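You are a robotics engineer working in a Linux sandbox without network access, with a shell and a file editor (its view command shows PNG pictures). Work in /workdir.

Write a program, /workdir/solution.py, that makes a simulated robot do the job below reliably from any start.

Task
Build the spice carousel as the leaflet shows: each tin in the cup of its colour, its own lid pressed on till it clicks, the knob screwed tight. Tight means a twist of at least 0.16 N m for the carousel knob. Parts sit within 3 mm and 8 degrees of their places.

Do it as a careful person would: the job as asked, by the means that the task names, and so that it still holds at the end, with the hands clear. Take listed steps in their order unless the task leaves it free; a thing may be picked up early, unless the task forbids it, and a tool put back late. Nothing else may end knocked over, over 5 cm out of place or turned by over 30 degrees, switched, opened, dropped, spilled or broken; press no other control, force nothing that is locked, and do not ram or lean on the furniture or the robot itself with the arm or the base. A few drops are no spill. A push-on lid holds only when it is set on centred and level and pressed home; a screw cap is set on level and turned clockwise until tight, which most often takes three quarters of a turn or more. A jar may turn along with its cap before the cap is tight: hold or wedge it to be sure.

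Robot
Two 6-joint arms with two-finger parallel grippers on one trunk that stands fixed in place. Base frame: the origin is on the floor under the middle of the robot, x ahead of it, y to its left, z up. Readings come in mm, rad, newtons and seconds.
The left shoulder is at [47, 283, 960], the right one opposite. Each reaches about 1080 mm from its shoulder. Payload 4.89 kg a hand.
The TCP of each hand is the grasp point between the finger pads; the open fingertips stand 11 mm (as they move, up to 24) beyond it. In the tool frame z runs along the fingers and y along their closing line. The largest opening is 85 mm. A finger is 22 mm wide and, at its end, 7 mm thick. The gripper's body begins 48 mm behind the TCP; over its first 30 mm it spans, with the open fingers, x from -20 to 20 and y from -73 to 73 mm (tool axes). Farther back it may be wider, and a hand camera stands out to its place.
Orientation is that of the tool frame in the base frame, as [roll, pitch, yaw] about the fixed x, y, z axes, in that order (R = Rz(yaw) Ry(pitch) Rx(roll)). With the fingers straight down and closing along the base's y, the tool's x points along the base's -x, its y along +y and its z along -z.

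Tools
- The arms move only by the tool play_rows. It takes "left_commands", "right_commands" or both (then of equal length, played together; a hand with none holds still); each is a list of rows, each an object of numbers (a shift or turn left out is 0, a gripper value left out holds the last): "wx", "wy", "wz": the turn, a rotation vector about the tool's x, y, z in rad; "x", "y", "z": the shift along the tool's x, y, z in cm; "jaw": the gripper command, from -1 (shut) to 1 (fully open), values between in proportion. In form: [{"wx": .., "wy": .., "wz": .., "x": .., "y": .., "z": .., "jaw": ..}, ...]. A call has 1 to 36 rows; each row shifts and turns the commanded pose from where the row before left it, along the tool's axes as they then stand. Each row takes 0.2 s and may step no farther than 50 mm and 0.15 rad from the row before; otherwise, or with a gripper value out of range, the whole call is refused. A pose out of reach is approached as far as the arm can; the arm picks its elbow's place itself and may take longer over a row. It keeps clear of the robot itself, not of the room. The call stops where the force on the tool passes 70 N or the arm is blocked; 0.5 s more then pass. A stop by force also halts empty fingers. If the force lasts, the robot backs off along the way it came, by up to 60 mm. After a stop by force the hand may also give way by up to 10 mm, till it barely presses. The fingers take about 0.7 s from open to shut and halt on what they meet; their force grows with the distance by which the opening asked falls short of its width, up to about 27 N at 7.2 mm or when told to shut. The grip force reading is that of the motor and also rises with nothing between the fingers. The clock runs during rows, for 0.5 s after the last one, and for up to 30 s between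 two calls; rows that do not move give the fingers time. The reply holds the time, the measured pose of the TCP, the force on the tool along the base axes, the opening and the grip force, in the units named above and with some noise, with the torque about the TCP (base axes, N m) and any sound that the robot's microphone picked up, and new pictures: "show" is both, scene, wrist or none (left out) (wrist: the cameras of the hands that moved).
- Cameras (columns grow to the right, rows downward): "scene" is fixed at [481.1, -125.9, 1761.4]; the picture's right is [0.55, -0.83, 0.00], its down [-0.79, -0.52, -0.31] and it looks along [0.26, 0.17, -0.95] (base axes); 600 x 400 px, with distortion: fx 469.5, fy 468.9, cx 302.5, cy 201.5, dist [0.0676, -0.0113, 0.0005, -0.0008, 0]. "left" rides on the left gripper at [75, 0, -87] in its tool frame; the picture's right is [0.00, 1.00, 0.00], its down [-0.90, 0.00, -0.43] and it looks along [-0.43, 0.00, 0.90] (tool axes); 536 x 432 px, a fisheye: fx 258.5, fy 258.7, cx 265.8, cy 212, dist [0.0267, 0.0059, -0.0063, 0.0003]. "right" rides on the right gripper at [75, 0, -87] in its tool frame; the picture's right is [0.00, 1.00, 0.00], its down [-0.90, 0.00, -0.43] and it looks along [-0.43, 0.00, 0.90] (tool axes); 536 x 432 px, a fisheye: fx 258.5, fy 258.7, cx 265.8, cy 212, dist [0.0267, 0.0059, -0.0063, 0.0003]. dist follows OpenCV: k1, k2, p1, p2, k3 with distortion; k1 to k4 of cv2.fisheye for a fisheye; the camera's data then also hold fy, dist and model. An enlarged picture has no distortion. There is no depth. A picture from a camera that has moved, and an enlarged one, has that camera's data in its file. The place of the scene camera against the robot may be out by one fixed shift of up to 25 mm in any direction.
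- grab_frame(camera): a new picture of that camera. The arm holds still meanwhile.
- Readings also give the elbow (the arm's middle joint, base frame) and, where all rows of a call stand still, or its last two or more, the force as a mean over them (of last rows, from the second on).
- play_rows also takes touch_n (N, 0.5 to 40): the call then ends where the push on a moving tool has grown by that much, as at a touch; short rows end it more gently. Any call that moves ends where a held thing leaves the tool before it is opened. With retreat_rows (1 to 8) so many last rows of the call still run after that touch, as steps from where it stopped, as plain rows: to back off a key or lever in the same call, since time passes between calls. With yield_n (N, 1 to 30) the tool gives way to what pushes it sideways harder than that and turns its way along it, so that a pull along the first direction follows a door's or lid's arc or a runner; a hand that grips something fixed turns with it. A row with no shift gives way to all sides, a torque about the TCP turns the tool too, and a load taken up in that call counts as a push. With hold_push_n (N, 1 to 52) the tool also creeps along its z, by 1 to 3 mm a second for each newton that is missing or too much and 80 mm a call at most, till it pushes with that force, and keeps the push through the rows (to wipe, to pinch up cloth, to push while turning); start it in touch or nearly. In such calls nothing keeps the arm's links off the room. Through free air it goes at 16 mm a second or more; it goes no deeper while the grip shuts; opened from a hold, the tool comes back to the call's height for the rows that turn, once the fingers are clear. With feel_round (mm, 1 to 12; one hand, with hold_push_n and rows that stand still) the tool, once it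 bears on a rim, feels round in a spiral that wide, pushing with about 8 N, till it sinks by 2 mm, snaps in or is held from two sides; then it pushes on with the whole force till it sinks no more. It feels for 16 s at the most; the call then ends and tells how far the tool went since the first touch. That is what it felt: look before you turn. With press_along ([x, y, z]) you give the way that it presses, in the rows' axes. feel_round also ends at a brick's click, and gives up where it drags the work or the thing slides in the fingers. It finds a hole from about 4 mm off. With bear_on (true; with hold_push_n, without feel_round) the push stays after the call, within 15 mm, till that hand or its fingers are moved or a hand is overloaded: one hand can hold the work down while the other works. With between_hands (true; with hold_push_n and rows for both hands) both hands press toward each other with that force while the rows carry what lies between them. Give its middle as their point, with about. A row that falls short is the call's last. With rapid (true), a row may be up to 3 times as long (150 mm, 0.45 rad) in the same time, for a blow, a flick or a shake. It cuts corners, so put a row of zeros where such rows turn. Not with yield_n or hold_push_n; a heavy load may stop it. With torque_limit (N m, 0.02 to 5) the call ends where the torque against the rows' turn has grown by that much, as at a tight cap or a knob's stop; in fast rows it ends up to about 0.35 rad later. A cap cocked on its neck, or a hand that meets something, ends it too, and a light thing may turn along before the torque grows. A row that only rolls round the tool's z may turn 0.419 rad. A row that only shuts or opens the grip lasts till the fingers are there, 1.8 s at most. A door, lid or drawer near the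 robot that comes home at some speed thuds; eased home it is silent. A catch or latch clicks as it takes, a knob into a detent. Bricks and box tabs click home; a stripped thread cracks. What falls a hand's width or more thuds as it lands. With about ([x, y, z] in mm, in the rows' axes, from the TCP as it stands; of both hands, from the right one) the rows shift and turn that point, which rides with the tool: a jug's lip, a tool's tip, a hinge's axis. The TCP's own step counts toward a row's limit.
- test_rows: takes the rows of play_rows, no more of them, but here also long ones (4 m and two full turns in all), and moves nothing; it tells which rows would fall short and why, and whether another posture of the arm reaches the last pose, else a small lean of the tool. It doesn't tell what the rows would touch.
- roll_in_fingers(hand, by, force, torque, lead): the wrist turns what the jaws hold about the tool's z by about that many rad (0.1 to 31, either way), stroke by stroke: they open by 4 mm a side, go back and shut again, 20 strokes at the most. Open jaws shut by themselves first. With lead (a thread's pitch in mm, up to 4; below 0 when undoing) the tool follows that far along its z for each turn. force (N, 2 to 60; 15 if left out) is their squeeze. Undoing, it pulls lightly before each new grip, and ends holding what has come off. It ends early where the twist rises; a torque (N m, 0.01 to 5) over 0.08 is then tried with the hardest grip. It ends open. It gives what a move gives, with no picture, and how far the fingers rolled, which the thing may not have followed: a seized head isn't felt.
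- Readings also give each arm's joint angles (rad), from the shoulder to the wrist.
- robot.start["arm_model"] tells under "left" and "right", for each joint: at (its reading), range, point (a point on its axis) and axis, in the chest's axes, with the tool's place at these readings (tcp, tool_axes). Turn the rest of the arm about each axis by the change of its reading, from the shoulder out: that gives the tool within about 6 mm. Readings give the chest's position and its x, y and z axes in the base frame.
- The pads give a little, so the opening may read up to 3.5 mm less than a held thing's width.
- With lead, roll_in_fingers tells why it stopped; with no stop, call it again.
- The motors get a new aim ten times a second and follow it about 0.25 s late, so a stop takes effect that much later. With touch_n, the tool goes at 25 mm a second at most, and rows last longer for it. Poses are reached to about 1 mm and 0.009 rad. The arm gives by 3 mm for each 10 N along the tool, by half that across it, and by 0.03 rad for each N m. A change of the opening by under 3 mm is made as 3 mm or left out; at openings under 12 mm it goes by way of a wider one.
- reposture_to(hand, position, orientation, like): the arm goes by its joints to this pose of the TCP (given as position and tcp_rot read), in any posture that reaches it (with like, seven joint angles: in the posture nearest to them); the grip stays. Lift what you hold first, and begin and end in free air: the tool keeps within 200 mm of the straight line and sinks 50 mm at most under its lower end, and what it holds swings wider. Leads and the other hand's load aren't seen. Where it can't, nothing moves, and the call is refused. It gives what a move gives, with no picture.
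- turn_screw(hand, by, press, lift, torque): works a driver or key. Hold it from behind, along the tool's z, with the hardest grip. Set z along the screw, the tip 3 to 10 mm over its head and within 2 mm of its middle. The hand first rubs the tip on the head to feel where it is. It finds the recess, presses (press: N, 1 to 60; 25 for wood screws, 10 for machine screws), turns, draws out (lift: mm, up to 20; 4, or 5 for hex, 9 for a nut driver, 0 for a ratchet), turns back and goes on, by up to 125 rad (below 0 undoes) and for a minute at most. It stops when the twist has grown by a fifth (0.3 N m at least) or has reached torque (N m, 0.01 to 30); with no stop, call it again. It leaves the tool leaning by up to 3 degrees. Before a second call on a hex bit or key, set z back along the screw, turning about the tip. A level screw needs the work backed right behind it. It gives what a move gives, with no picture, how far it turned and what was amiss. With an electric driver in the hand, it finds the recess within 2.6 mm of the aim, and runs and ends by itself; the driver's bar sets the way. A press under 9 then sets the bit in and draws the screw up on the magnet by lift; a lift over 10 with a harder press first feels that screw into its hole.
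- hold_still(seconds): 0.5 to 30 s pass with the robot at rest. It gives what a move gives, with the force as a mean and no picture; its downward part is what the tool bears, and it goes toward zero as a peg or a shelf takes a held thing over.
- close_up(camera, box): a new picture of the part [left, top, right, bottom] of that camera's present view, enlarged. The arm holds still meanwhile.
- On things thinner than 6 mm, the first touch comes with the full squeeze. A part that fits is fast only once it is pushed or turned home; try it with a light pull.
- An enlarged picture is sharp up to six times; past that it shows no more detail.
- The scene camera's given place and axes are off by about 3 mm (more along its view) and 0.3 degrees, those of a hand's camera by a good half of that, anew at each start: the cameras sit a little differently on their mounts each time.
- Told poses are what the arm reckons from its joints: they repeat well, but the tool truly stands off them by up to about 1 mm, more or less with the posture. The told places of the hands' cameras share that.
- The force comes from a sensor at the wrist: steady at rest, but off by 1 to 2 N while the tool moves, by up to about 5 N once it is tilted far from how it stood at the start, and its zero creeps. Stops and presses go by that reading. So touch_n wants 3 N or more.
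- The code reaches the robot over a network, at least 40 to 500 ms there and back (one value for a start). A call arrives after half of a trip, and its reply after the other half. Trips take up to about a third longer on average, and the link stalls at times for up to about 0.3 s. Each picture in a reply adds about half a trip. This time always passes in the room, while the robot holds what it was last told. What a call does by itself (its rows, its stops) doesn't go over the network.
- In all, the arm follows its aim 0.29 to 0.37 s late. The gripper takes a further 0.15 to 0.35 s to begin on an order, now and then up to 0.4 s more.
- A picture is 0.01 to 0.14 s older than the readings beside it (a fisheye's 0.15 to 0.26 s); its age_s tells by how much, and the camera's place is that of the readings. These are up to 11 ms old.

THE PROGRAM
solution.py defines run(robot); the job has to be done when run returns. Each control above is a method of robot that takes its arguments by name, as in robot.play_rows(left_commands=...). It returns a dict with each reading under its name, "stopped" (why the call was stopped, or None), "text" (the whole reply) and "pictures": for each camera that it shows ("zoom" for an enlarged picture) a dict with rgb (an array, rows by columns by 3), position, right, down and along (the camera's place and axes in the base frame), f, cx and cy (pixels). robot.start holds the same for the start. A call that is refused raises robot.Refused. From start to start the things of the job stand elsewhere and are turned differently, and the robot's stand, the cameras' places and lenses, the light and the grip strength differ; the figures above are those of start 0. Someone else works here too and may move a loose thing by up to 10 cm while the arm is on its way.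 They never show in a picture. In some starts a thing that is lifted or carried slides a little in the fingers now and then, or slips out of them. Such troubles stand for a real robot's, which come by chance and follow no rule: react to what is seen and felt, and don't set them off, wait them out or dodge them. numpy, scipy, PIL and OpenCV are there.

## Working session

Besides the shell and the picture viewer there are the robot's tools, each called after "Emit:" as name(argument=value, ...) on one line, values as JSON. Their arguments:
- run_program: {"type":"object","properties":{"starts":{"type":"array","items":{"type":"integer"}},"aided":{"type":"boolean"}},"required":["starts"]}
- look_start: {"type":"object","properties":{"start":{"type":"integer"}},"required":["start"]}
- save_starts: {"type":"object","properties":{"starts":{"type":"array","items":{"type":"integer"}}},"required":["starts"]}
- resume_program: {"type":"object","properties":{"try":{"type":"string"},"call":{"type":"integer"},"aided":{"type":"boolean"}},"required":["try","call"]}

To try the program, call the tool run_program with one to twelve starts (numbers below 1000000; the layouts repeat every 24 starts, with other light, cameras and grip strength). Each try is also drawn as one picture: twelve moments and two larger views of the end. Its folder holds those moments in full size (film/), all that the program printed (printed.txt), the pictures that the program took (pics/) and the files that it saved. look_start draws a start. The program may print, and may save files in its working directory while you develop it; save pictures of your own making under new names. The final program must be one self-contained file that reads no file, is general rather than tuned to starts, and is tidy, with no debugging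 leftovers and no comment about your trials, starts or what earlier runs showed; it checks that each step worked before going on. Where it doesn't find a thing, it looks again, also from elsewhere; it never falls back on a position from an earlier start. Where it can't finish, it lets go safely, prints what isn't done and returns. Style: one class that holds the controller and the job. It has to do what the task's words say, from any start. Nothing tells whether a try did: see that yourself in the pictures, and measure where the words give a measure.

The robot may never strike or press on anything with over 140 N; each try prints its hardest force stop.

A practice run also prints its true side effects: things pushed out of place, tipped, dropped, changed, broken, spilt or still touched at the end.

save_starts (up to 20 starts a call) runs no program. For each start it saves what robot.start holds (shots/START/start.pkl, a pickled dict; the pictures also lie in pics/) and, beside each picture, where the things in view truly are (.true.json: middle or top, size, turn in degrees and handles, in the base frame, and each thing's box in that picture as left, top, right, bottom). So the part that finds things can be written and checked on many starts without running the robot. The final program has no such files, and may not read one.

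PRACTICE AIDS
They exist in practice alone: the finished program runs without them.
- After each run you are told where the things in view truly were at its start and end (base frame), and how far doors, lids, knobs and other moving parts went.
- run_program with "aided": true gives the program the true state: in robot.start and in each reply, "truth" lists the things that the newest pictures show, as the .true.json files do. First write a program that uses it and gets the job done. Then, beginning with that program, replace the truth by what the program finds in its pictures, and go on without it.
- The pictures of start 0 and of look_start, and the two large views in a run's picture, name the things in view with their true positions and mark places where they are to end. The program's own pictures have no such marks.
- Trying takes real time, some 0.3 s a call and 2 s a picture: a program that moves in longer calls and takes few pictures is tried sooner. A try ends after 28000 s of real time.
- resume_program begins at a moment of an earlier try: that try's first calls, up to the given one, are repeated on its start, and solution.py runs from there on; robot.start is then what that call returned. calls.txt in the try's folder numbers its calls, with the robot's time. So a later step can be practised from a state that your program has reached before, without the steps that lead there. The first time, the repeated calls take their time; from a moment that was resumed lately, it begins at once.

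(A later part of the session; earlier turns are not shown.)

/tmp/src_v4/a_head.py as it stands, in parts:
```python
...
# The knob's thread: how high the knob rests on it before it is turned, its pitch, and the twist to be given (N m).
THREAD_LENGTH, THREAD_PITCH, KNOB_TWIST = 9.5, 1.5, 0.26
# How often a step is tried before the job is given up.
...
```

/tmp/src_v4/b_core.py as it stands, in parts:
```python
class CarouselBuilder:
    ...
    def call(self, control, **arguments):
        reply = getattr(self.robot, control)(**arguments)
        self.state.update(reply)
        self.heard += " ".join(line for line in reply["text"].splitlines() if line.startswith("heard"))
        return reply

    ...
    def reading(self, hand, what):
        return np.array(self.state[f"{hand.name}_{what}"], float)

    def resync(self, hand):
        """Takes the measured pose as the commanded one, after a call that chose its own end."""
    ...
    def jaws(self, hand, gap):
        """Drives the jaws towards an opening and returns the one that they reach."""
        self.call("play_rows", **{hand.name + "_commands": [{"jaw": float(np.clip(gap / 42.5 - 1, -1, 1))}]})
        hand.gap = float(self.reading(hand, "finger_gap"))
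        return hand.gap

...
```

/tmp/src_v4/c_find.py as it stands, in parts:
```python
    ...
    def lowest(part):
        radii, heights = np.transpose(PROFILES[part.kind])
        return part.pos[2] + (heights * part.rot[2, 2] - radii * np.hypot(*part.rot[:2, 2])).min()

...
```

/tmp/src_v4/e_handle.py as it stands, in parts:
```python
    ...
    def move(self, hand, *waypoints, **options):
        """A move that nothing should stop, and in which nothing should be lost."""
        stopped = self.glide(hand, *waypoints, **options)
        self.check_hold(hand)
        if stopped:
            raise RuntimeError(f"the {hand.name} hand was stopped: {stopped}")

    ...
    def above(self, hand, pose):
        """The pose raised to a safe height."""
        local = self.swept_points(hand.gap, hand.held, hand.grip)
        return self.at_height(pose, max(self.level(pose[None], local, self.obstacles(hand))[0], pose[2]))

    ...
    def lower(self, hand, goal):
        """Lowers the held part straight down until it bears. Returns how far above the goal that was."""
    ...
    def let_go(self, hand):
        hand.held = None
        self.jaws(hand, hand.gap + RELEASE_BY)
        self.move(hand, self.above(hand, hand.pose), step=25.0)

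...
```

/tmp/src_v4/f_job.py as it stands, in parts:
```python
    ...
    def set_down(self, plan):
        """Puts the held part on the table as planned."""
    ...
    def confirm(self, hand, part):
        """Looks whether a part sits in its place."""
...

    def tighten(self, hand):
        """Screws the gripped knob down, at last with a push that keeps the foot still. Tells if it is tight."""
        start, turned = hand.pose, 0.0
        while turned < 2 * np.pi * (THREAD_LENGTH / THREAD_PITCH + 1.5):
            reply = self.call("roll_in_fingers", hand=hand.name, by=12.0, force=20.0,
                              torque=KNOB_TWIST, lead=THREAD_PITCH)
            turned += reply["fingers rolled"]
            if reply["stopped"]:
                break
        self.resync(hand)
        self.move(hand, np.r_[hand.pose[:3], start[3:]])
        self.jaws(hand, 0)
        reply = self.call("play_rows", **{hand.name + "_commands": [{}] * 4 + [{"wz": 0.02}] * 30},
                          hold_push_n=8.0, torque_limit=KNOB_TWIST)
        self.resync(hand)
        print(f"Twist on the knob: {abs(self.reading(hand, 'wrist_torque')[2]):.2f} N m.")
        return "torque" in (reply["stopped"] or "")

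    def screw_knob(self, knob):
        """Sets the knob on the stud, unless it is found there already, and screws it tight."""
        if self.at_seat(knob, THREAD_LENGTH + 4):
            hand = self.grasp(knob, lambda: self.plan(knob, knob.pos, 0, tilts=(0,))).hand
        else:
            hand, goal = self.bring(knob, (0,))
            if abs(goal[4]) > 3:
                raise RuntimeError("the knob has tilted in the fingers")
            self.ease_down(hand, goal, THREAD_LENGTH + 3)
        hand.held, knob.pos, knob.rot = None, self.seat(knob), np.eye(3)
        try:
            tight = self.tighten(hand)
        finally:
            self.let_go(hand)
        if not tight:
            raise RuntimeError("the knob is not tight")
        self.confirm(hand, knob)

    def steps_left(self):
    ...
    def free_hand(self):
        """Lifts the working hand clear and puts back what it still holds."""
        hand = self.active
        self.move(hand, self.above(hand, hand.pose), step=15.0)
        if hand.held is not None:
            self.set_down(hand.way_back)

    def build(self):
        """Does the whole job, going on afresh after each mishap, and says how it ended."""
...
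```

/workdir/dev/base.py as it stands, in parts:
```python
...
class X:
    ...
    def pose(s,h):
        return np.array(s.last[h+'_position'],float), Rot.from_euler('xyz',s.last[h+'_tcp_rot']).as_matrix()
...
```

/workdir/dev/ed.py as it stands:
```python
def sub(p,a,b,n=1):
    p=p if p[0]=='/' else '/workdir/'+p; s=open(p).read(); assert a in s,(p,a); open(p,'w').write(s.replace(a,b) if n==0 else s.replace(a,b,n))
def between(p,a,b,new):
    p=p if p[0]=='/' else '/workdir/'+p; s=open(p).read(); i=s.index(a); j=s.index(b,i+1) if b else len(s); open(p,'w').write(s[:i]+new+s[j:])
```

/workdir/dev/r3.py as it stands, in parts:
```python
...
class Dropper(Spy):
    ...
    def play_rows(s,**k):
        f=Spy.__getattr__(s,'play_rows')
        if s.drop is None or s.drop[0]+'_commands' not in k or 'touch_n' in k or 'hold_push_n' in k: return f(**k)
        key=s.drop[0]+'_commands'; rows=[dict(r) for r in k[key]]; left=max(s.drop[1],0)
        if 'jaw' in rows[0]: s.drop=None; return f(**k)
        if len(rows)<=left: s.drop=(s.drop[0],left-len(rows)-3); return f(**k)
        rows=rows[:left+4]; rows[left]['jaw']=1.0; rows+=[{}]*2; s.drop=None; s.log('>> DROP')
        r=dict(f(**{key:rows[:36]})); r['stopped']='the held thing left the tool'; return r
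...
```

```bash
cd /workdir; for s in 124 126 129; do echo == $s; tail -14 runs/027_start$s/calls.txt; done; grep -h "torque_limit" runs/02[1-4]_*/log.txt | cut -c1-220; ls dev
```

```text
== 124
389 744.8 s close_up
390 746.5 s play_rows
391 748.1 s play_rows
392 803.2 s roll_in_fingers
393 849.2 s roll_in_fingers
394 903.5 s roll_in_fingers
395 928.0 s roll_in_fingers
396 929.1 s play_rows
397 930.6 s play_rows
398 933.8 s play_rows
399 935.3 s play_rows
400 936.6 s play_rows
401 936.7 s close_up
402 941.6 s play_rows
== 126
320 640.0 s close_up
321 641.5 s play_rows
322 643.3 s play_rows
323 687.6 s roll_in_fingers
324 743.1 s roll_in_fingers
325 796.4 s roll_in_fingers
326 822.9 s roll_in_fingers
327 825.2 s play_rows
328 827.4 s play_rows
329 829.4 s play_rows
330 830.8 s play_rows
331 832.3 s play_rows
332 832.5 s close_up
333 837.7 s play_rows
== 129
313 568.0 s close_up
314 569.7 s play_rows
315 571.5 s play_rows
316 627.5 s roll_in_fingers
317 674.8 s roll_in_fingers
318 729.2 s roll_in_fingers
319 754.9 s roll_in_fingers
320 756.0 s play_rows
321 757.6 s play_rows
322 759.5 s play_rows
323 760.8 s play_rows
324 762.2 s play_rows
325 762.2 s close_up
326 766.9 s play_rows
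  #382 1000.8 play r n=34 {'hold_push_n': 8.0, 'torque_limit': 0.26} p=[793.9, 13.1, 941.9] F=[0.5, 0.8, -0.1] T=[-0.02, 0.03, -0.31] gap=31.3 stopped in row 7 (right hand): the torque grew by the amount asked | 
  #369 905.3 play l n=34 {'hold_push_n': 8.0, 'torque_limit': 0.26} p=[790.2, 110.3, 942.6] F=[0.0, 0.2, 0.5] T=[0.01, -0.05, -0.29] gap=31.3 stopped in row 7 (left hand): the torque grew by the amount asked | 
  #347 835.5 play r n=34 {'hold_push_n': 8.0, 'torque_limit': 0.26} p=[785.5, -45.8, 941.2] F=[0.1, 1.0, -0.3] T=[-0.05, 0.05, -0.27] gap=31.6 stopped in row 7 (right hand): the torque grew by the amount asked | 
  #688 1580.1 play l n=34 {'hold_push_n': 8.0, 'torque_limit': 0.26} p=[803.3, 32.4, 944.4] F=[-1.3, -0.3, 0.7] T=[-0.03, -0.17, -0.23] gap=31.5 stopped in row 7 (left hand): the torque grew by the amount asked | 
  #689 1672.6 play r n=34 {'hold_push_n': 8.0, 'torque_limit': 0.26} p=[774.1, 32.0, 944.5] F=[-0.5, -1.0, 0.2] T=[0.14, -0.14, -0.26] gap=31.6 stopped in row 8 (right hand): the torque grew by the amount asked | 
  #501 1301.9 play l n=34 {'hold_push_n': 8.0, 'torque_limit': 0.26} p=[798.2, 109.3, 945.2] F=[0.4, 0.2, 0.7] T=[-0.01, -0.01, -0.26] gap=31.7 stopped in row 7 (left hand): the torque grew by the amount asked | 
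ba.pkl
base.py
d1.py
d2.py
d3.py
e1.py
e2.py
e3.py
ed.py
fing.py
fit0.py
fit1.py
fit2.py
fit3.py
hook.py
lay.py
obs.pkl
off.py
outl.py
r1.py
r2.py
r3.py
r4.py
r5.py
s1.py
st.py
t1.py
t10.py
t11.py
t12.py
t13.py
t14.py
t15.py
t2.py
t3.py
t4.py
t5.py
t6.py
t7.py
t8.py
t9.py
v1.py
v2.py
v3.py
x1.py
```

```bash
cd /workdir; cat > solution.py <<'E'
import numpy as np
def run(robot):
    s=robot.start
    h=max(('left','right'),key=lambda n:s[n+'_position'][0])
    print(h,'start',s[h+'_wrist_torque'],s[h+'_force'],s[h+'_finger_gap'],s['stopped'])
    def go(wz,n,**k):
        out=[]
        for i in range(n):
            r=robot.play_rows(**{h+'_commands':[{'wz':wz}]},**k)
            out.append(f"{r[h+'_wrist_torque'][2]:.2f}@{r[h+'_tcp_rot'][2]:.3f}")
        print(wz,k,' '.join(out),'F',r[h+'_force'],r[h+'_position'])
    go(-0.01,30,hold_push_n=10.0)
    go(-0.05,10,hold_push_n=10.0)
    go(0.02,50,hold_push_n=10.0)
E
```

```text
(no output)
```

Emit:
resume_program(try="027_start126", call=329)

```text
start 126: the program ran to its end; ended at 926 s after 90 calls; force stops 0; side effects: carousel knob is still touched; picture: runs/028_start126/film.png
truly, at the start (base frame, mm): carousel foot middle [880.0, -50.0, 816.0], turned -136.0 degrees; thrust washer middle [738.0, -120.0, 744.0], turned 104.0 degrees; spacer tube middle [781.0, -287.0, 765.0], turned -135.0 degrees; herb deck middle [1001.0, -183.0, 755.0], turned -76.0 degrees; thyme tin middle [899.0, 189.0, 764.0], turned 115.0 degrees; sage tin middle [861.0, -252.0, 766.0], turned 99.0 degrees; basil tin middle [832.0, 129.0, 766.0], turned -143.0 degrees; spice deck middle [1024.0, 260.0, 755.0], turned -127.0 degrees; chili tin middle [739.0, 127.0, 764.0], turned -148.0 degrees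; annatto tin middle [860.0, 273.0, 764.0], turned 118.0 degrees; mustard tin middle [803.0, -163.0, 766.0], turned 138.0 degrees; green tin lid middle [785.0, 62.0, 746.0], turned -146.0 degrees; red tin lid middle [782.0, 339.0, 746.0], turned 112.0 degrees; orange tin lid middle [799.0, 209.0, 746.0], turned -66.0 degrees; carousel knob middle [736.0, -242.0, 754.0], turned -122.0 degrees; thumb nut middle [806.0, 490.0, 751.0], turned -91.0 degrees
truly, at the end (base frame, mm): carousel foot middle [799.0, -38.0, 816.0], turned -154.0 degrees; thrust washer middle [799.0, -38.0, 762.0], turned 82.0 degrees; spacer tube middle [799.0, -38.0, 822.0], turned -123.0 degrees; herb deck middle [800.0, -38.0, 782.0], turned -83.0 degrees; thyme tin middle [758.0, -44.0, 797.0], turned 98.0 degrees; sage tin middle [825.0, -72.0, 799.0], turned 82.0 degrees; basil tin middle [816.0, 1.0, 799.0], turned -160.0 degrees; spice deck middle [799.0, -38.0, 862.0], turned -82.0 degrees; chili tin middle [783.0, -77.0, 877.0], turned -166.0 degrees; annatto tin middle [840.0, -33.0, 877.0], turned 101.0 degrees; mustard tin middle [774.0, -5.0, 879.0], turned 121.0 degrees; green tin lid middle [758.0, -44.0, 819.0], turned -104.0 degrees; red tin lid middle [783.0, -77.0, 899.0], turned 94.0 degrees; orange tin lid middle [840.0, -33.0, 899.0], turned -84.0 degrees; carousel knob middle [799.0, -38.0, 910.0], turned -162.0 degrees; thumb nut middle [806.0, 490.0, 751.0], turned -91.0 degrees
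right start [-0.09, 0.2, -0.05] [1.3, 0.4, 0.4] 31.9 stopped in row 7 (right hand): the torque grew by the amount asked; the commanded pose is now the measured one
-0.01 {'hold_push_n': 10.0} -0.28@-2.797 -0.28@-2.787 -0.28@-2.779 -0.29@-2.770 -0.27@-2.760 -0.29@-2.750 -0.29@-2.742 -0.26@-2.733 -0.29@-2.724 -0.25@-2.716 -0.25@-2.702 -0.28@-2.693 -0.29@-2.684 -0.25@-2.674 -0.27@-2.665 -0.26@-2.651 -0.25@-2.641 -0.23@-2.630 -0.26@-2.620 -0.24@-2.611 -0.23@-2.600 -0.24@-2.590 -0.24@-2.579 -0.21@-2.569 -0.20@-2.559 -0.20@-2.547 -0.20@-2.545 -0.19@-2.533 -0.18@-2.522 -0.15@-2.508 F [-0.8, -0.6, 11.5] [799.2, -38.0, 944.8]
-0.05 {'hold_push_n': 10.0} -0.15@-2.459 -0.11@-2.405 -0.08@-2.361 -0.05@-2.309 -0.02@-2.253 -0.02@-2.206 -0.03@-2.153 -0.02@-2.110 -0.01@-2.058 -0.02@-2.007 F [-0.3, -0.9, 9.1] [799.0, -37.7, 944.9]
0.02 {'hold_push_n': 10.0} 0.04@-2.023 0.01@-2.041 0.04@-2.058 0.04@-2.084 0.03@-2.100 0.05@-2.122 0.01@-2.139 0.03@-2.159 0.05@-2.185 0.01@-2.203 0.03@-2.220 0.04@-2.243 0.03@-2.258 0.04@-2.281 0.06@-2.299 0.08@-2.325 0.08@-2.341 0.11@-2.358 0.12@-2.382 0.12@-2.400 0.14@-2.424 0.14@-2.439 0.16@-2.459 0.15@-2.480 0.17@-2.496 0.20@-2.518 0.22@-2.541 0.22@-2.560 0.24@-2.581 0.20@-2.594 0.26@-2.614 0.27@-2.634 0.26@-2.653 0.31@-2.679 0.31@-2.696 0.31@-2.714 0.32@-2.739 0.31@-2.754 0.30@-2.775 0.28@-2.793 0.31@-2.813 0.61@-2.826 0.53@-2.845 0.51@-2.869 0.49@-2.890 0.50@-2.911 0.44@-2.934 0.46@-2.950 0.49@-2.971 0.55@-2.990 F [-0.2, -1.5, 10.8] [800.0, -38.2, 943.9]
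```

```bash
cd /workdir; cat > solution.py <<'E'
import numpy as np
def run(robot):
    s=robot.start
    h=max(('left','right'),key=lambda n:s[n+'_position'][0])
    print(h,'start',s[h+'_wrist_torque'],s[h+'_force'],s[h+'_finger_gap'],s[h+'_tcp_rot'],s['stopped'])
    def go(wz,n,**k):
        out=[]
        for i in range(n):
            r=robot.play_rows(**{h+'_commands':[{'wz':wz}]},**k)
            out.append(f"{r[h+'_wrist_torque'][2]:.2f}@{r[h+'_tcp_rot'][2]:.3f}")
        print(wz,k,' '.join(out),'F',r[h+'_force'],r[h+'_position'])
    go(0.015,16,hold_push_n=10.0)
    go(-0.03,8,hold_push_n=10.0)
E
```

```text
(no output)
```

Emit:
resume_program(try="027_start124", call=398)

```text
start 124: the program ran to its end; ended at 956 s after 24 calls; force stops 0; side effects: carousel knob is still touched; picture: runs/029_start124/film.png
truly, at the start (base frame, mm): carousel foot middle [848.0, -13.0, 816.0], turned -93.0 degrees; thrust washer middle [743.0, -92.0, 744.0], turned -33.0 degrees; spacer tube middle [719.0, 14.0, 765.0], turned -75.0 degrees; herb deck middle [895.0, -219.0, 755.0], turned -76.0 degrees; thyme tin middle [699.0, 226.0, 764.0], turned -3.0 degrees; sage tin middle [793.0, -330.0, 766.0], turned 18.0 degrees; basil tin middle [679.0, -27.0, 766.0], turned -124.0 degrees; spice deck middle [898.0, 184.0, 755.0], turned -60.0 degrees; chili tin middle [770.0, -154.0, 764.0], turned 45.0 degrees; annatto tin middle [836.0, 329.0, 764.0], turned 142.0 degrees; mustard tin middle [715.0, -251.0, 766.0], turned -97.0 degrees; green tin lid middle [625.0, 39.0, 746.0], turned 176.0 degrees; red tin lid middle [707.0, 92.0, 746.0], turned -125.0 degrees; orange tin lid middle [656.0, 150.0, 746.0], turned -48.0 degrees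; carousel knob middle [635.0, -294.0, 754.0], turned -121.0 degrees; thumb nut middle [700.0, 454.0, 751.0], turned -91.0 degrees
truly, at the end (base frame, mm): carousel foot middle [802.0, 32.0, 816.0], turned -110.0 degrees; thrust washer middle [803.0, 32.0, 762.0], turned -21.0 degrees; spacer tube middle [802.0, 31.0, 822.0], turned -91.0 degrees; herb deck middle [802.0, 31.0, 782.0], turned -92.0 degrees; thyme tin middle [761.0, 33.0, 797.0], turned -19.0 degrees; sage tin middle [822.0, -6.0, 799.0], turned 153.0 degrees; basil tin middle [824.0, 66.0, 799.0], turned -141.0 degrees; spice deck middle [802.0, 32.0, 862.0], turned -92.0 degrees; chili tin middle [779.0, -3.0, 877.0], turned 23.0 degrees; annatto tin middle [843.0, 30.0, 877.0], turned 127.0 degrees; mustard tin middle [782.0, 69.0, 879.0], turned -112.0 degrees; green tin lid middle [761.0, 33.0, 819.0], turned 159.0 degrees; red tin lid middle [779.0, -3.0, 899.0], turned -141.0 degrees; orange tin lid middle [843.0, 30.0, 899.0], turned -64.0 degrees; carousel knob middle [802.0, 32.0, 910.0], turned -139.0 degrees; leaflet middle [1117.0, -17.0, 873.0], turned -91.0 degrees
left start [0.01, -0.01, -0.12] [0.7, 0.2, 0.3] 31.6 [-3.138, 0.005, 2.363] stopped in row 10 (left hand): the torque grew by the amount asked; the commanded pose is now the measured one
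0.015 {'hold_push_n': 10.0} 0.21@2.359 0.27@2.351 0.25@2.333 0.29@2.320 0.31@2.304 0.30@2.290 0.30@2.274 0.29@2.260 0.28@2.241 0.29@2.231 0.59@2.220 0.61@2.208 0.58@2.196 0.55@2.176 0.59@2.164 0.59@2.154 F [-0.2, 0.6, 9.2] [803.5, 31.7, 944.5]
-0.03 {'hold_push_n': 10.0} 0.05@2.154 -0.30@2.180 -0.27@2.208 -0.31@2.238 -0.29@2.269 -0.29@2.297 -0.26@2.329 -0.19@2.360 F [-0.2, 0.9, 11.3] [803.6, 31.8, 944.4]
```

Emit:
resume_program(try="027_start129", call=322)

```text
start 129: the program ran to its end; ended at 782 s after 24 calls; force stops 0; side effects: carousel knob is still touched; picture: runs/030_start129/film.png
truly, at the start (base frame, mm): carousel foot middle [813.0, 106.0, 816.0], turned -93.0 degrees; thrust washer middle [670.0, 76.0, 744.0], turned -106.0 degrees; spacer tube middle [681.0, -139.0, 765.0], turned -36.0 degrees; herb deck middle [859.0, -113.0, 755.0], turned -76.0 degrees; thyme tin middle [730.0, 389.0, 764.0], turned 95.0 degrees; sage tin middle [739.0, -201.0, 766.0], turned 10.0 degrees; basil tin middle [603.0, -149.0, 766.0], turned 141.0 degrees; spice deck middle [861.0, 300.0, 755.0], turned -69.0 degrees; chili tin middle [694.0, 185.0, 764.0], turned -113.0 degrees; annatto tin middle [644.0, 249.0, 764.0], turned 75.0 degrees; mustard tin middle [700.0, -26.0, 766.0], turned 174.0 degrees; green tin lid middle [610.0, 116.0, 746.0], turned 149.0 degrees; red tin lid middle [632.0, 430.0, 746.0], turned 53.0 degrees; orange tin lid middle [611.0, 350.0, 746.0], turned -137.0 degrees; carousel knob middle [639.0, -92.0, 754.0], turned -39.0 degrees; thumb nut middle [665.0, 561.0, 751.0], turned -91.0 degrees
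truly, at the end (base frame, mm): carousel foot middle [780.0, 55.0, 816.0], turned -102.0 degrees; thrust washer middle [779.0, 56.0, 762.0], turned -114.0 degrees; spacer tube middle [779.0, 55.0, 822.0], turned -45.0 degrees; herb deck middle [780.0, 56.0, 782.0], turned -62.0 degrees; thyme tin middle [744.0, 35.0, 797.0], turned 88.0 degrees; sage tin middle [817.0, 33.0, 799.0], turned -98.0 degrees; basil tin middle [783.0, 98.0, 799.0], turned 114.0 degrees; spice deck middle [779.0, 55.0, 862.0], turned -62.0 degrees; chili tin middle [778.0, 13.0, 877.0], turned -122.0 degrees; annatto tin middle [817.0, 75.0, 877.0], turned 67.0 degrees; mustard tin middle [744.0, 77.0, 879.0], turned 156.0 degrees; green tin lid middle [744.0, 35.0, 819.0], turned 140.0 degrees; red tin lid middle [778.0, 13.0, 899.0], turned 45.0 degrees; orange tin lid middle [817.0, 75.0, 899.0], turned -145.0 degrees; carousel knob middle [780.0, 55.0, 910.0], turned -27.0 degrees; leaflet middle [1081.0, 89.0, 873.0], turned -91.0 degrees
left start [-0.08, -0.02, -0.21] [0.1, 0.2, 0.7] 31.9 [3.14, 0.009, 2.599] stopped in row 7 (left hand): the torque grew by the amount asked; the commanded pose is now the measured one
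0.015 {'hold_push_n': 10.0} -0.04@2.599 0.27@2.590 0.28@2.573 0.29@2.560 0.28@2.547 0.29@2.532 0.29@2.513 0.28@2.499 0.46@2.491 0.55@2.482 0.56@2.465 0.54@2.447 0.52@2.437 0.52@2.416 0.50@2.405 0.48@2.384 F [-0.9, -0.1, 11.1] [780.3, 55.2, 947.8]
-0.03 {'hold_push_n': 10.0} -0.31@2.391 -0.31@2.415 -0.31@2.450 -0.30@2.477 -0.30@2.513 -0.27@2.539 -0.26@2.569 -0.21@2.599 F [-1.0, 0.8, 11.6] [780.5, 55.5, 947.9]
```

```bash
cd /workdir; python3 - <<'E'
import sys; sys.path.insert(0,'dev')
from ed import *
f='/workdir/src/f_job.py'
between(f,'''    def tighten(self, hand):''','''    def screw_knob(self, knob):''','''    def run_down(self, hand):
        """Rolls the gripped knob down its thread until the twist rises, and grips it anew."""
        start, turned = hand.pose, 0.0
        while turned < 2 * np.pi * (THREAD_LENGTH / THREAD_PITCH + 1.5):
            reply = self.call("roll_in_fingers", hand=hand.name, by=12.0, force=20.0,
                              torque=KNOB_TWIST, lead=THREAD_PITCH)
            turned += reply["fingers rolled"]
            if reply["stopped"]:
                break
        self.resync(hand)
        self.move(hand, np.r_[hand.pose[:3], start[3:]])

    def tighten(self, hand):
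        """Turns the knob on in small steps, with a push that keeps the foot still. Returns the twist that it bears."""
        idle = self.reading(hand, "wrist_torque")[2]
        self.jaws(hand, 0)
        for rows in [[{}] * 4] + [[{"wz": 0.012}]] * 60:
            self.call("play_rows", **{hand.name + "_commands": rows}, hold_push_n=8.0)
            self.resync(hand)
            twist = self.reading(hand, "wrist_torque")[2] - idle
            if twist >= KNOB_TWIST:
                break
        return twist

''')
sub(f,'''until the twist rises, and grips it anew."""''','''until the twist rises; the jaws end open round it."""''')
sub(f,'''            tight = self.tighten(hand)
        finally:
            self.let_go(hand)
        if not tight:
            raise RuntimeError("the knob is not tight")
        self.confirm(hand, knob)
''','''            self.run_down(hand)
            twist = self.tighten(hand)
        finally:
            self.let_go(hand)
        if twist < KNOB_TWIST:
            raise RuntimeError("the knob is not tight")
        self.confirm(hand, knob)
        print(f"The knob bears a twist of {twist:.2f} N m.")
''')
sub('/workdir/src/a_head.py','THREAD_LENGTH, THREAD_PITCH, KNOB_TWIST = 9.5, 1.5, 0.26','THREAD_LENGTH, THREAD_PITCH, KNOB_TWIST = 9.5, 1.5, 0.26')
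E
./build.sh; sed -n '/def run_down/,/def steps_left/p' solution.py; awk 'length>120{print FILENAME": "FNR": "$0}' solution.py
```

```text
    def run_down(self, hand):
        """Rolls the gripped knob down its thread until the twist rises; the jaws end open round it."""
        start, turned = hand.pose, 0.0
        while turned < 2 * np.pi * (THREAD_LENGTH / THREAD_PITCH + 1.5):
            reply = self.call("roll_in_fingers", hand=hand.name, by=12.0, force=20.0,
                              torque=KNOB_TWIST, lead=THREAD_PITCH)
            turned += reply["fingers rolled"]
            if reply["stopped"]:
                break
        self.resync(hand)
        self.move(hand, np.r_[hand.pose[:3], start[3:]])

    def tighten(self, hand):
        """Turns the knob on in small steps, with a push that keeps the foot still. Returns the twist that it bears."""
        idle = self.reading(hand, "wrist_torque")[2]
        self.jaws(hand, 0)
        for rows in [[{}] * 4] + [[{"wz": 0.012}]] * 60:
            self.call("play_rows", **{hand.name + "_commands": rows}, hold_push_n=8.0)
            self.resync(hand)
            twist = self.reading(hand, "wrist_torque")[2] - idle
            if twist >= KNOB_TWIST:
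                break
        return twist

    def screw_knob(self, knob):
        """Sets the knob on the stud, unless it is found there already, and screws it tight."""
        if self.at_seat(knob, THREAD_LENGTH + 4):
            hand = self.grasp(knob, lambda: self.plan(knob, knob.pos, 0, tilts=(0,))).hand
        else:
            hand, goal = self.bring(knob, (0,))
            if abs(goal[4]) > 3:
                raise RuntimeError("the knob has tilted in the fingers")
            self.ease_down(hand, goal, THREAD_LENGTH + 3)
        hand.held, knob.pos, knob.rot = None, self.seat(knob), np.eye(3)
        try:
            self.run_down(hand)
            twist = self.tighten(hand)
        finally:
            self.let_go(hand)
        if twist < KNOB_TWIST:
            raise RuntimeError("the knob is not tight")
        self.confirm(hand, knob)
        print(f"The knob bears a twist of {twist:.2f} N m.")

    def steps_left(self):
```

Emit:
run_program(starts=[145,148,150,155])

```text
start 145: the program ran to its end; ended at 847 s after 363 calls; force stops 0; side effects: none; picture: runs/031_start145/film.png
truly, at the start (base frame, mm): carousel foot middle [903.0, 10.0, 816.0], turned -91.0 degrees; thrust washer middle [722.0, -106.0, 744.0], turned -96.0 degrees; spacer tube middle [685.0, -172.0, 765.0], turned 61.0 degrees; herb deck middle [940.0, -206.0, 755.0], turned 46.0 degrees; thyme tin middle [863.0, 366.0, 764.0], turned 17.0 degrees; sage tin middle [769.0, -202.0, 766.0], turned 122.0 degrees; basil tin middle [685.0, 46.0, 766.0], turned 132.0 degrees; spice deck middle [936.0, 227.0, 755.0], turned -76.0 degrees; chili tin middle [740.0, 130.0, 764.0], turned -134.0 degrees; annatto tin middle [809.0, 308.0, 764.0], turned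 95.0 degrees; mustard tin middle [655.0, -234.0, 766.0], turned 164.0 degrees; green tin lid middle [731.0, 274.0, 746.0], turned 33.0 degrees; red tin lid middle [775.0, 404.0, 746.0], turned -97.0 degrees; orange tin lid middle [674.0, 221.0, 746.0], turned -180.0 degrees; carousel knob middle [790.0, -106.0, 754.0], turned 145.0 degrees; thumb nut middle [736.0, 490.0, 751.0], turned -91.0 degrees
truly, at the end (base frame, mm): carousel foot middle [793.0, 13.0, 816.0], turned -106.0 degrees; thrust washer middle [792.0, 13.0, 762.0], turned -72.0 degrees; spacer tube middle [793.0, 13.0, 822.0], turned 45.0 degrees; herb deck middle [793.0, 13.0, 782.0], turned 46.0 degrees; thyme tin middle [822.0, -16.0, 797.0], turned 1.0 degrees; sage tin middle [803.0, 54.0, 799.0], turned 116.0 degrees; basil tin middle [753.0, 1.0, 799.0], turned 114.0 degrees; spice deck middle [792.0, 13.0, 862.0], turned 42.0 degrees; chili tin middle [833.0, 21.0, 877.0], turned -148.0 degrees; annatto tin middle [765.0, 43.0, 877.0], turned 80.0 degrees; mustard tin middle [779.0, -27.0, 879.0], turned 149.0 degrees; green tin lid middle [822.0, -16.0, 819.0], turned 8.0 degrees; red tin lid middle [833.0, 21.0, 899.0], turned -113.0 degrees; orange tin lid middle [765.0, 43.0, 899.0], turned 164.0 degrees; carousel knob middle [793.0, 13.0, 910.0], turned 149.0 degrees; thumb nut middle [736.0, 490.0, 751.0], turned -91.0 degrees
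Mishap at the step with the herb deck: the herb deck slipped out of the fingers.
The knob bears a twist of 0.29 N m.
The carousel is built.

start 148: the program ran to its end; ended at 824 s after 328 calls; force stops 0; side effects: none; picture: runs/031_start148/film.png
truly, at the start (base frame, mm): carousel foot middle [848.0, -13.0, 816.0], turned -93.0 degrees; thrust washer middle [743.0, -92.0, 744.0], turned -33.0 degrees; spacer tube middle [719.0, 14.0, 765.0], turned -75.0 degrees; herb deck middle [895.0, -219.0, 755.0], turned -76.0 degrees; thyme tin middle [699.0, 226.0, 764.0], turned -3.0 degrees; sage tin middle [793.0, -330.0, 766.0], turned 18.0 degrees; basil tin middle [679.0, -27.0, 766.0], turned -124.0 degrees; spice deck middle [898.0, 184.0, 755.0], turned -60.0 degrees; chili tin middle [770.0, -154.0, 764.0], turned 45.0 degrees; annatto tin middle [836.0, 329.0, 764.0], turned 142.0 degrees; mustard tin middle [715.0, -251.0, 766.0], turned -97.0 degrees; green tin lid middle [625.0, 39.0, 746.0], turned 176.0 degrees; red tin lid middle [707.0, 92.0, 746.0], turned -125.0 degrees; orange tin lid middle [656.0, 150.0, 746.0], turned -48.0 degrees; carousel knob middle [635.0, -294.0, 754.0], turned -121.0 degrees; thumb nut middle [700.0, 454.0, 751.0], turned -91.0 degrees
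truly, at the end (base frame, mm): carousel foot middle [805.0, 33.0, 816.0], turned -101.0 degrees; thrust washer middle [805.0, 34.0, 762.0], turned -11.0 degrees; spacer tube middle [805.0, 33.0, 822.0], turned -83.0 degrees; herb deck middle [806.0, 33.0, 782.0], turned -42.0 degrees; thyme tin middle [778.0, 2.0, 797.0], turned -31.0 degrees; sage tin middle [847.0, 24.0, 799.0], turned 71.0 degrees; basil tin middle [793.0, 74.0, 799.0], turned -141.0 degrees; spice deck middle [804.0, 33.0, 862.0], turned -43.0 degrees; chili tin middle [817.0, -6.0, 877.0], turned 36.0 degrees; annatto tin middle [834.0, 64.0, 877.0], turned 132.0 degrees; mustard tin middle [764.0, 42.0, 879.0], turned -106.0 degrees; green tin lid middle [778.0, 2.0, 819.0], turned 168.0 degrees; red tin lid middle [817.0, -6.0, 899.0], turned -134.0 degrees; orange tin lid middle [834.0, 64.0, 899.0], turned -55.0 degrees; carousel knob middle [805.0, 33.0, 910.0], turned -135.0 degrees; thumb nut middle [700.0, 454.0, 751.0], turned -91.0 degrees
The knob bears a twist of 0.29 N m.
The carousel is built.

start 150: the program ran to its end; ended at 791 s after 334 calls; force stops 0; side effects: none; picture: runs/031_start150/film.png
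truly, at the start (base frame, mm): carousel foot middle [880.0, -50.0, 816.0], turned -136.0 degrees; thrust washer middle [738.0, -120.0, 744.0], turned 104.0 degrees; spacer tube middle [781.0, -287.0, 765.0], turned -135.0 degrees; herb deck middle [1001.0, -183.0, 755.0], turned -76.0 degrees; thyme tin middle [899.0, 190.0, 764.0], turned 115.0 degrees; sage tin middle [861.0, -252.0, 766.0], turned 99.0 degrees; basil tin middle [832.0, 129.0, 766.0], turned -143.0 degrees; spice deck middle [1024.0, 260.0, 755.0], turned -127.0 degrees; chili tin middle [739.0, 127.0, 764.0], turned -148.0 degrees; annatto tin middle [860.0, 273.0, 764.0], turned 118.0 degrees; mustard tin middle [803.0, -163.0, 766.0], turned 138.0 degrees; green tin lid middle [785.0, 62.0, 746.0], turned -146.0 degrees; red tin lid middle [782.0, 340.0, 746.0], turned 112.0 degrees; orange tin lid middle [799.0, 209.0, 746.0], turned -66.0 degrees; carousel knob middle [736.0, -242.0, 754.0], turned -122.0 degrees
truly, at the end (base frame, mm): carousel foot middle [799.0, -39.0, 816.0], turned -151.0 degrees; thrust washer middle [798.0, -40.0, 762.0], turned 89.0 degrees; spacer tube middle [798.0, -39.0, 822.0], turned -118.0 degrees; herb deck middle [799.0, -39.0, 782.0], turned -78.0 degrees; thyme tin middle [758.0, -48.0, 797.0], turned 103.0 degrees; sage tin middle [827.0, -71.0, 799.0], turned 86.0 degrees; basil tin middle [812.0, 1.0, 799.0], turned -156.0 degrees; spice deck middle [799.0, -39.0, 862.0], turned -76.0 degrees; chili tin middle [788.0, -79.0, 877.0], turned -160.0 degrees; annatto tin middle [840.0, -29.0, 877.0], turned 106.0 degrees; mustard tin middle [770.0, -9.0, 879.0], turned 127.0 degrees; green tin lid middle [758.0, -48.0, 819.0], turned -99.0 degrees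; red tin lid middle [788.0, -79.0, 899.0], turned 98.0 degrees; orange tin lid middle [840.0, -29.0, 899.0], turned -79.0 degrees; carousel knob middle [799.0, -39.0, 910.0], turned -149.0 degrees
The knob bears a twist of 0.28 N m.
The carousel is built.

start 155: the program ran to its end; ended at 778 s after 333 calls; force stops 0; side effects: none; picture: runs/031_start155/film.png
truly, at the start (base frame, mm): carousel foot middle [868.0, -13.0, 816.0], turned -91.0 degrees; thrust washer middle [730.0, 17.0, 744.0], turned -137.0 degrees; spacer tube middle [688.0, 89.0, 765.0], turned 175.0 degrees; herb deck middle [895.0, -219.0, 755.0], turned -76.0 degrees; thyme tin middle [720.0, 144.0, 764.0], turned -78.0 degrees; sage tin middle [720.0, -158.0, 766.0], turned 49.0 degrees; basil tin middle [676.0, -78.0, 766.0], turned 5.0 degrees; spice deck middle [901.0, 191.0, 755.0], turned -76.0 degrees; chili tin middle [774.0, 72.0, 764.0], turned -57.0 degrees; annatto tin middle [752.0, 245.0, 764.0], turned 84.0 degrees; mustard tin middle [638.0, 5.0, 766.0], turned 123.0 degrees; green tin lid middle [782.0, -113.0, 746.0], turned 26.0 degrees; red tin lid middle [789.0, 317.0, 746.0], turned 21.0 degrees; orange tin lid middle [639.0, 235.0, 746.0], turned -38.0 degrees; carousel knob middle [660.0, -305.0, 754.0], turned -15.0 degrees; thumb nut middle [700.0, 454.0, 751.0], turned -91.0 degrees
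truly, at the end (base frame, mm): carousel foot middle [817.0, -16.0, 816.0], turned -99.0 degrees; thrust washer middle [817.0, -16.0, 762.0], turned -174.0 degrees; spacer tube middle [817.0, -16.0, 822.0], turned 167.0 degrees; herb deck middle [817.0, -16.0, 782.0], turned -83.0 degrees; thyme tin middle [776.0, -21.0, 797.0], turned -85.0 degrees; sage tin middle [843.0, -49.0, 799.0], turned 41.0 degrees; basil tin middle [834.0, 23.0, 799.0], turned -2.0 degrees; spice deck middle [817.0, -15.0, 862.0], turned -80.0 degrees; chili tin middle [803.0, -54.0, 877.0], turned -63.0 degrees; annatto tin middle [857.0, -8.0, 877.0], turned 81.0 degrees; mustard tin middle [790.0, 17.0, 879.0], turned 119.0 degrees; green tin lid middle [776.0, -21.0, 819.0], turned 19.0 degrees; red tin lid middle [803.0, -54.0, 899.0], turned 15.0 degrees; orange tin lid middle [857.0, -8.0, 899.0], turned -45.0 degrees; carousel knob middle [817.0, -16.0, 910.0], turned -22.0 degrees; thumb nut middle [700.0, 454.0, 751.0], turned -91.0 degrees
The knob bears a twist of 0.26 N m.
The carousel is built.
```

```bash
cd /workdir; python3 - <<'E'
import sys; sys.path.insert(0,'dev')
from ed import *
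f='/workdir/src/f_job.py'
between(f,'''    def free_hand(self):''','''    def build(self):''','''    def free_hand(self):
        """Lifts the working hand clear and puts back what it still holds, or else puts that down where it is."""
        hand = self.active
        with suppress(*self.mishaps):
            self.move(hand, self.above(hand, hand.pose), step=15.0)
            if hand.held is not None:
                self.set_down(hand.way_back)
        if hand.held is not None:
            self.lower(hand, hand.pose - [0, 0, self.lowest(hand.held) - self.table, 0, 0])
            self.let_go(hand)

''')
E
./build.sh; sed -n '1,105p' solution.py; grep -n "#" solution.py | sed -n '20,60p'
```

```text
"""Builds the spice carousel in the leaflet's order, guided by the hand cameras and the force readings.

Lengths are in mm and angles in degrees. A hand pose is [x, y, z, yaw, tilt]: the jaws always close level,
yaw is the heading away from the hand's camera, and a positive tilt swings the fingers towards that heading.
A part's origin is the middle of its underside and its z axis is the axis that it is turned about.
"""
from collections import Counter
from contextlib import suppress
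from itertools import product
from operator import attrgetter
from types import SimpleNamespace

import cv2
import numpy as np
from scipy.spatial.transform import Rotation

UP = np.array([0.0, 0.0, 1.0])
SIDE = {"left": 1, "right": -1}

# The arm: stretched length, sideways offset of the wrist, last link and tool.
ARM_LENGTH, WRIST_OFFSET, WRIST_LINK, TOOL_LENGTH = 817.0, 134.0, 100.0, 242.0
# How far the fingertips stand beyond the TCP, by opening.
TIP_BY_GAP = ([0, 25, 35, 45, 60, 72, 85.3], [24.3, 23.9, 23.0, 21.7, 18.9, 15.6, 11.0])
# Edges of an open finger pad in the tool frame, with y counted from the pad's face.
PAD_EDGES = [((-11, 0.25, -24), (-11, 0.25, 6)), ((-7, 0.25, 11), (7, 0.25, 11)), ((9.8, 1, 9.3), (9.8, 6, 9.3)),
             ((11, 6.95, -24), (11, 6.95, 6)), ((11, 1.8, -24), (11, 1.8, 6)), ((11, 2.5, -26.6), (11, 6.2, -26.6)),
             ((-11, 0.7, -26.6), (-11, 3.2, -26.6))]

# Half sections (radius, height) of the turned shapes.
PROFILES = {
    "foot": [(0, 0), (55.8, 0), (56, 12), (50, 18), (6, 18), (6, 137), (4, 138.5), (4, 150), (3, 152), (0, 152)],
    "washer": [(6.9, 0), (15.6, 0), (15.75, 9), (7.3, 9)],
    "spacer": [(6.6, 0), (10, 0), (9.9, 50), (7.4, 50), (6.7, 48.7)],
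    "open tin": [(0, 0), (20.8, 0), (21.5, 10), (21.5, 36.3), (20.4, 39), (20.3, 46.5), (18.9, 48), (0, 48)],
    "closed tin": [(0, 0), (20.6, 0), (21.5, 10), (21.5, 39.5), (23.4, 39.6), (23.5, 51.7), (0, 51.7)],
    "lid": [(0, 10), (21, 10), (21, 0), (23.3, 0), (23.5, 12.7), (0, 12.7)],
    "deck": [(6.8, 0), (68.8, 0), (68.9, 6.3), (13, 6.1), (13, 29.7), (7.1, 30)],
    "cup": [(0, 5.8), (25.1, 6.1), (25.3, 20.5), (23.7, 20.5), (22.5, 6.4), (0, 6.4)],
    "knob": [(0, 0), (11, 0), (7.9, 40), (15.9, 46), (15.9, 60), (12, 64), (0, 64)],
}
CUP_CIRCLE, CUP_FLOOR, CUP_RIM = 42.0, 6.0, 20.5

# Each deck's cups, counter-clockwise from above; cups of the same index stand opposite each other.
DECKS = {"herb deck": ("purple", "green", "teal"), "spice deck": ("red", "orange", "yellow")}
HUES = {"red": -6, "orange": 22, "yellow": 49, "green": 122, "teal": 194, "purple": 257}
OPEN_TINS = ("green", "orange", "red")
# The kind and the colour of each part.
KIT = {"foot": ("foot", "grey"), "washer": ("washer", "yellow"), "spacer": ("spacer", "grey"),
       "knob": ("knob", "black"), **{name: ("deck", None) for name in DECKS},
       **{f"{colour} tin": ("open tin" if colour in OPEN_TINS else "closed tin", colour) for colour in HUES},
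       **{f"{colour} lid": ("lid", colour) for colour in OPEN_TINS}}
# Heights over the table at which the parts on the post come to rest.
LEVELS = {"foot": 0.0, "washer": 18.0, "herb deck": 27.0, "spacer": 57.0, "spice deck": 107.0, "knob": 137.0}
POST_TOP, LID_SEAT = 152.0, 39.0
# The knob's thread: how high the knob rests on it before it is turned, its pitch, and the twist to be given (N m).
THREAD_LENGTH, THREAD_PITCH, KNOB_TWIST = 9.5, 1.5, 0.26
# How often a step is tried before the job is given up.
ATTEMPTS = 5

# For a standing part: its width between the pads, the height of the fingertips over its underside,
# and how much of that depth of grip may be given up to a tilt.
GRIPS = {"foot": (12.0, 110.0, 8.0), "washer": (31.5, 0.5, 0.7), "deck": (26.0, 21.0, 0.8),
         "spacer": (20.0, 35.0, 5.0), "open tin": (43.0, 20.0, 5.0), "closed tin": (47.0, 33.0, 5.0),
         "lid": (47.0, 1.0, 1.5), "knob": (32.0, 42.0, 4.0)}
# For a lying part: where along its axis it is taken.
LYING_GRIPS = {"knob": 53.0, "spacer": 38.0, "open tin": 29.0, "closed tin": 45.0, "lid": 6.0, "washer": 4.5,
               "deck": 22.0, "foot": 40.0}
# How much wider than a part the jaws open to take it and to leave it.
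OPEN_BY, RELEASE_BY = 24.0, 16.0
# The tilts and yaws of the hand that the planner chooses from.
TILTS = (0, 8, -8, 16, -16, 24, -24, 30, -30, 35, -35, 40, -40, 45, -45)
YAWS = np.arange(-220.0, 221.0, 10.0)
# The tallest loose part, the room that is kept over things, and the height allowed for furniture beside the table.
LOOSE_HEIGHT, HEADROOM, FURNITURE_HEIGHT = 52.0, 18.0, 178.0
# The size of the wrist's housings, and how far they keep from the place where the other hand waits.
HOUSING_RADIUS, PARKING_RADIUS = 65.0, 190.0

# The places in front of the robot that are searched, and how far the table's tint and shade may vary (log units).
MAP_PITCH = 3.0
WORKSPACE = np.stack(np.meshgrid(np.arange(480, 1160, MAP_PITCH), np.arange(-520, 700, MAP_PITCH)), -1)
TABLE_TINT_RANGE, TABLE_SHADE_RANGE = 0.085, 0.75
# The hands look down from these places across the workspace, in turn from near and from far: (x, tilt, x looked at).
STATIONS = (-100, -225, -350, 25, 150, 275, 400, 525)
VANTAGES = ((700, 0, 750), (800, 12, 880))

# The radii at which each kind shows on the map of the table.
BLOB_RADII = {"foot": (45, 70), "deck": (55, 90), "washer": (10, 26), "spacer": (7, 22), "knob": (11, 28),
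              "lid": (12, 38), "open tin": (12, 38), "closed tin": (12, 38)}
# Scores are given as shares of what a clear view of each kind yields; speckled and black parts show their edges badly.
CLEAR_SCORES = dict.fromkeys(PROFILES, 0.85) | {"foot": 0.55, "knob": 0.65, "spacer": 0.8}
SURE_SCORE, LIKELY_SCORE, FOUND_SCORE, FAINT_SCORE = 0.82, 0.68, 0.62, 0.45
SCORE = attrgetter("score")
# How far the axis of a lying part is from the vertical.
LYING_TILTS = {"knob": 84.0, "spacer": 90.0, "open tin": 90.0, "closed tin": 87.0}

# The least slope of brightness that counts as an edge, and the steps at which a line of sight is tested.
EDGE_SLOPE = 2.5
RAY_STEPS = np.geomspace(0.5, 220, 80)


class CarouselBuilder:
    """The controller of both arms and the job that they do."""

    def __init__(self, robot):
        self.robot = robot
89:# Scores are given as shares of what a clear view of each kind yields; speckled and black parts show their edges badly.
93:# How far the axis of a lying part is from the vertical.
96:# The least slope of brightness that counts as an edge, and the steps at which a line of sight is tested.
107:        # Until it is measured, the table is taken to be as high as the start pose allows.
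134:    # ---- geometry of the robot ----
198:    # ---- commands ----
250:            # The joints stick a little, so each reading only nudges the estimate of the commanded pose.
265:    # ---- pictures ----
328:    # ---- fitting shapes to pictures ----
493:    # ---- finding things ----
714:            # The views agree best on the colour of a part's upper side, and its middle lies lower.
740:        # The arm's readings are a little off at each view, so each view gets a small shift of its own.
746:            # Its edges are much alike either way up, but only its top is coloured.
752:        # An upturned lid shows all the edges of an upright one, and those of its hollow as well.
891:    # ---- planning ----
1155:    # ---- moving and looking ----
1237:    # ---- taking and setting down ----
1270:        # The closing pads centre the part and set it square between them.
1311:    # ---- the job ----
1409:            # Over its tin a lid can't be told from it, so the look from beside it has to do.
```

```bash
cd /workdir; cp solution.py /tmp/final_v3.py; rm -rf /tmp/src_v5; cp -r src /tmp/src_v5; md5sum solution.py
```

```text
b94a1ede5cb8b4102613537a7b647a97  solution.py
```

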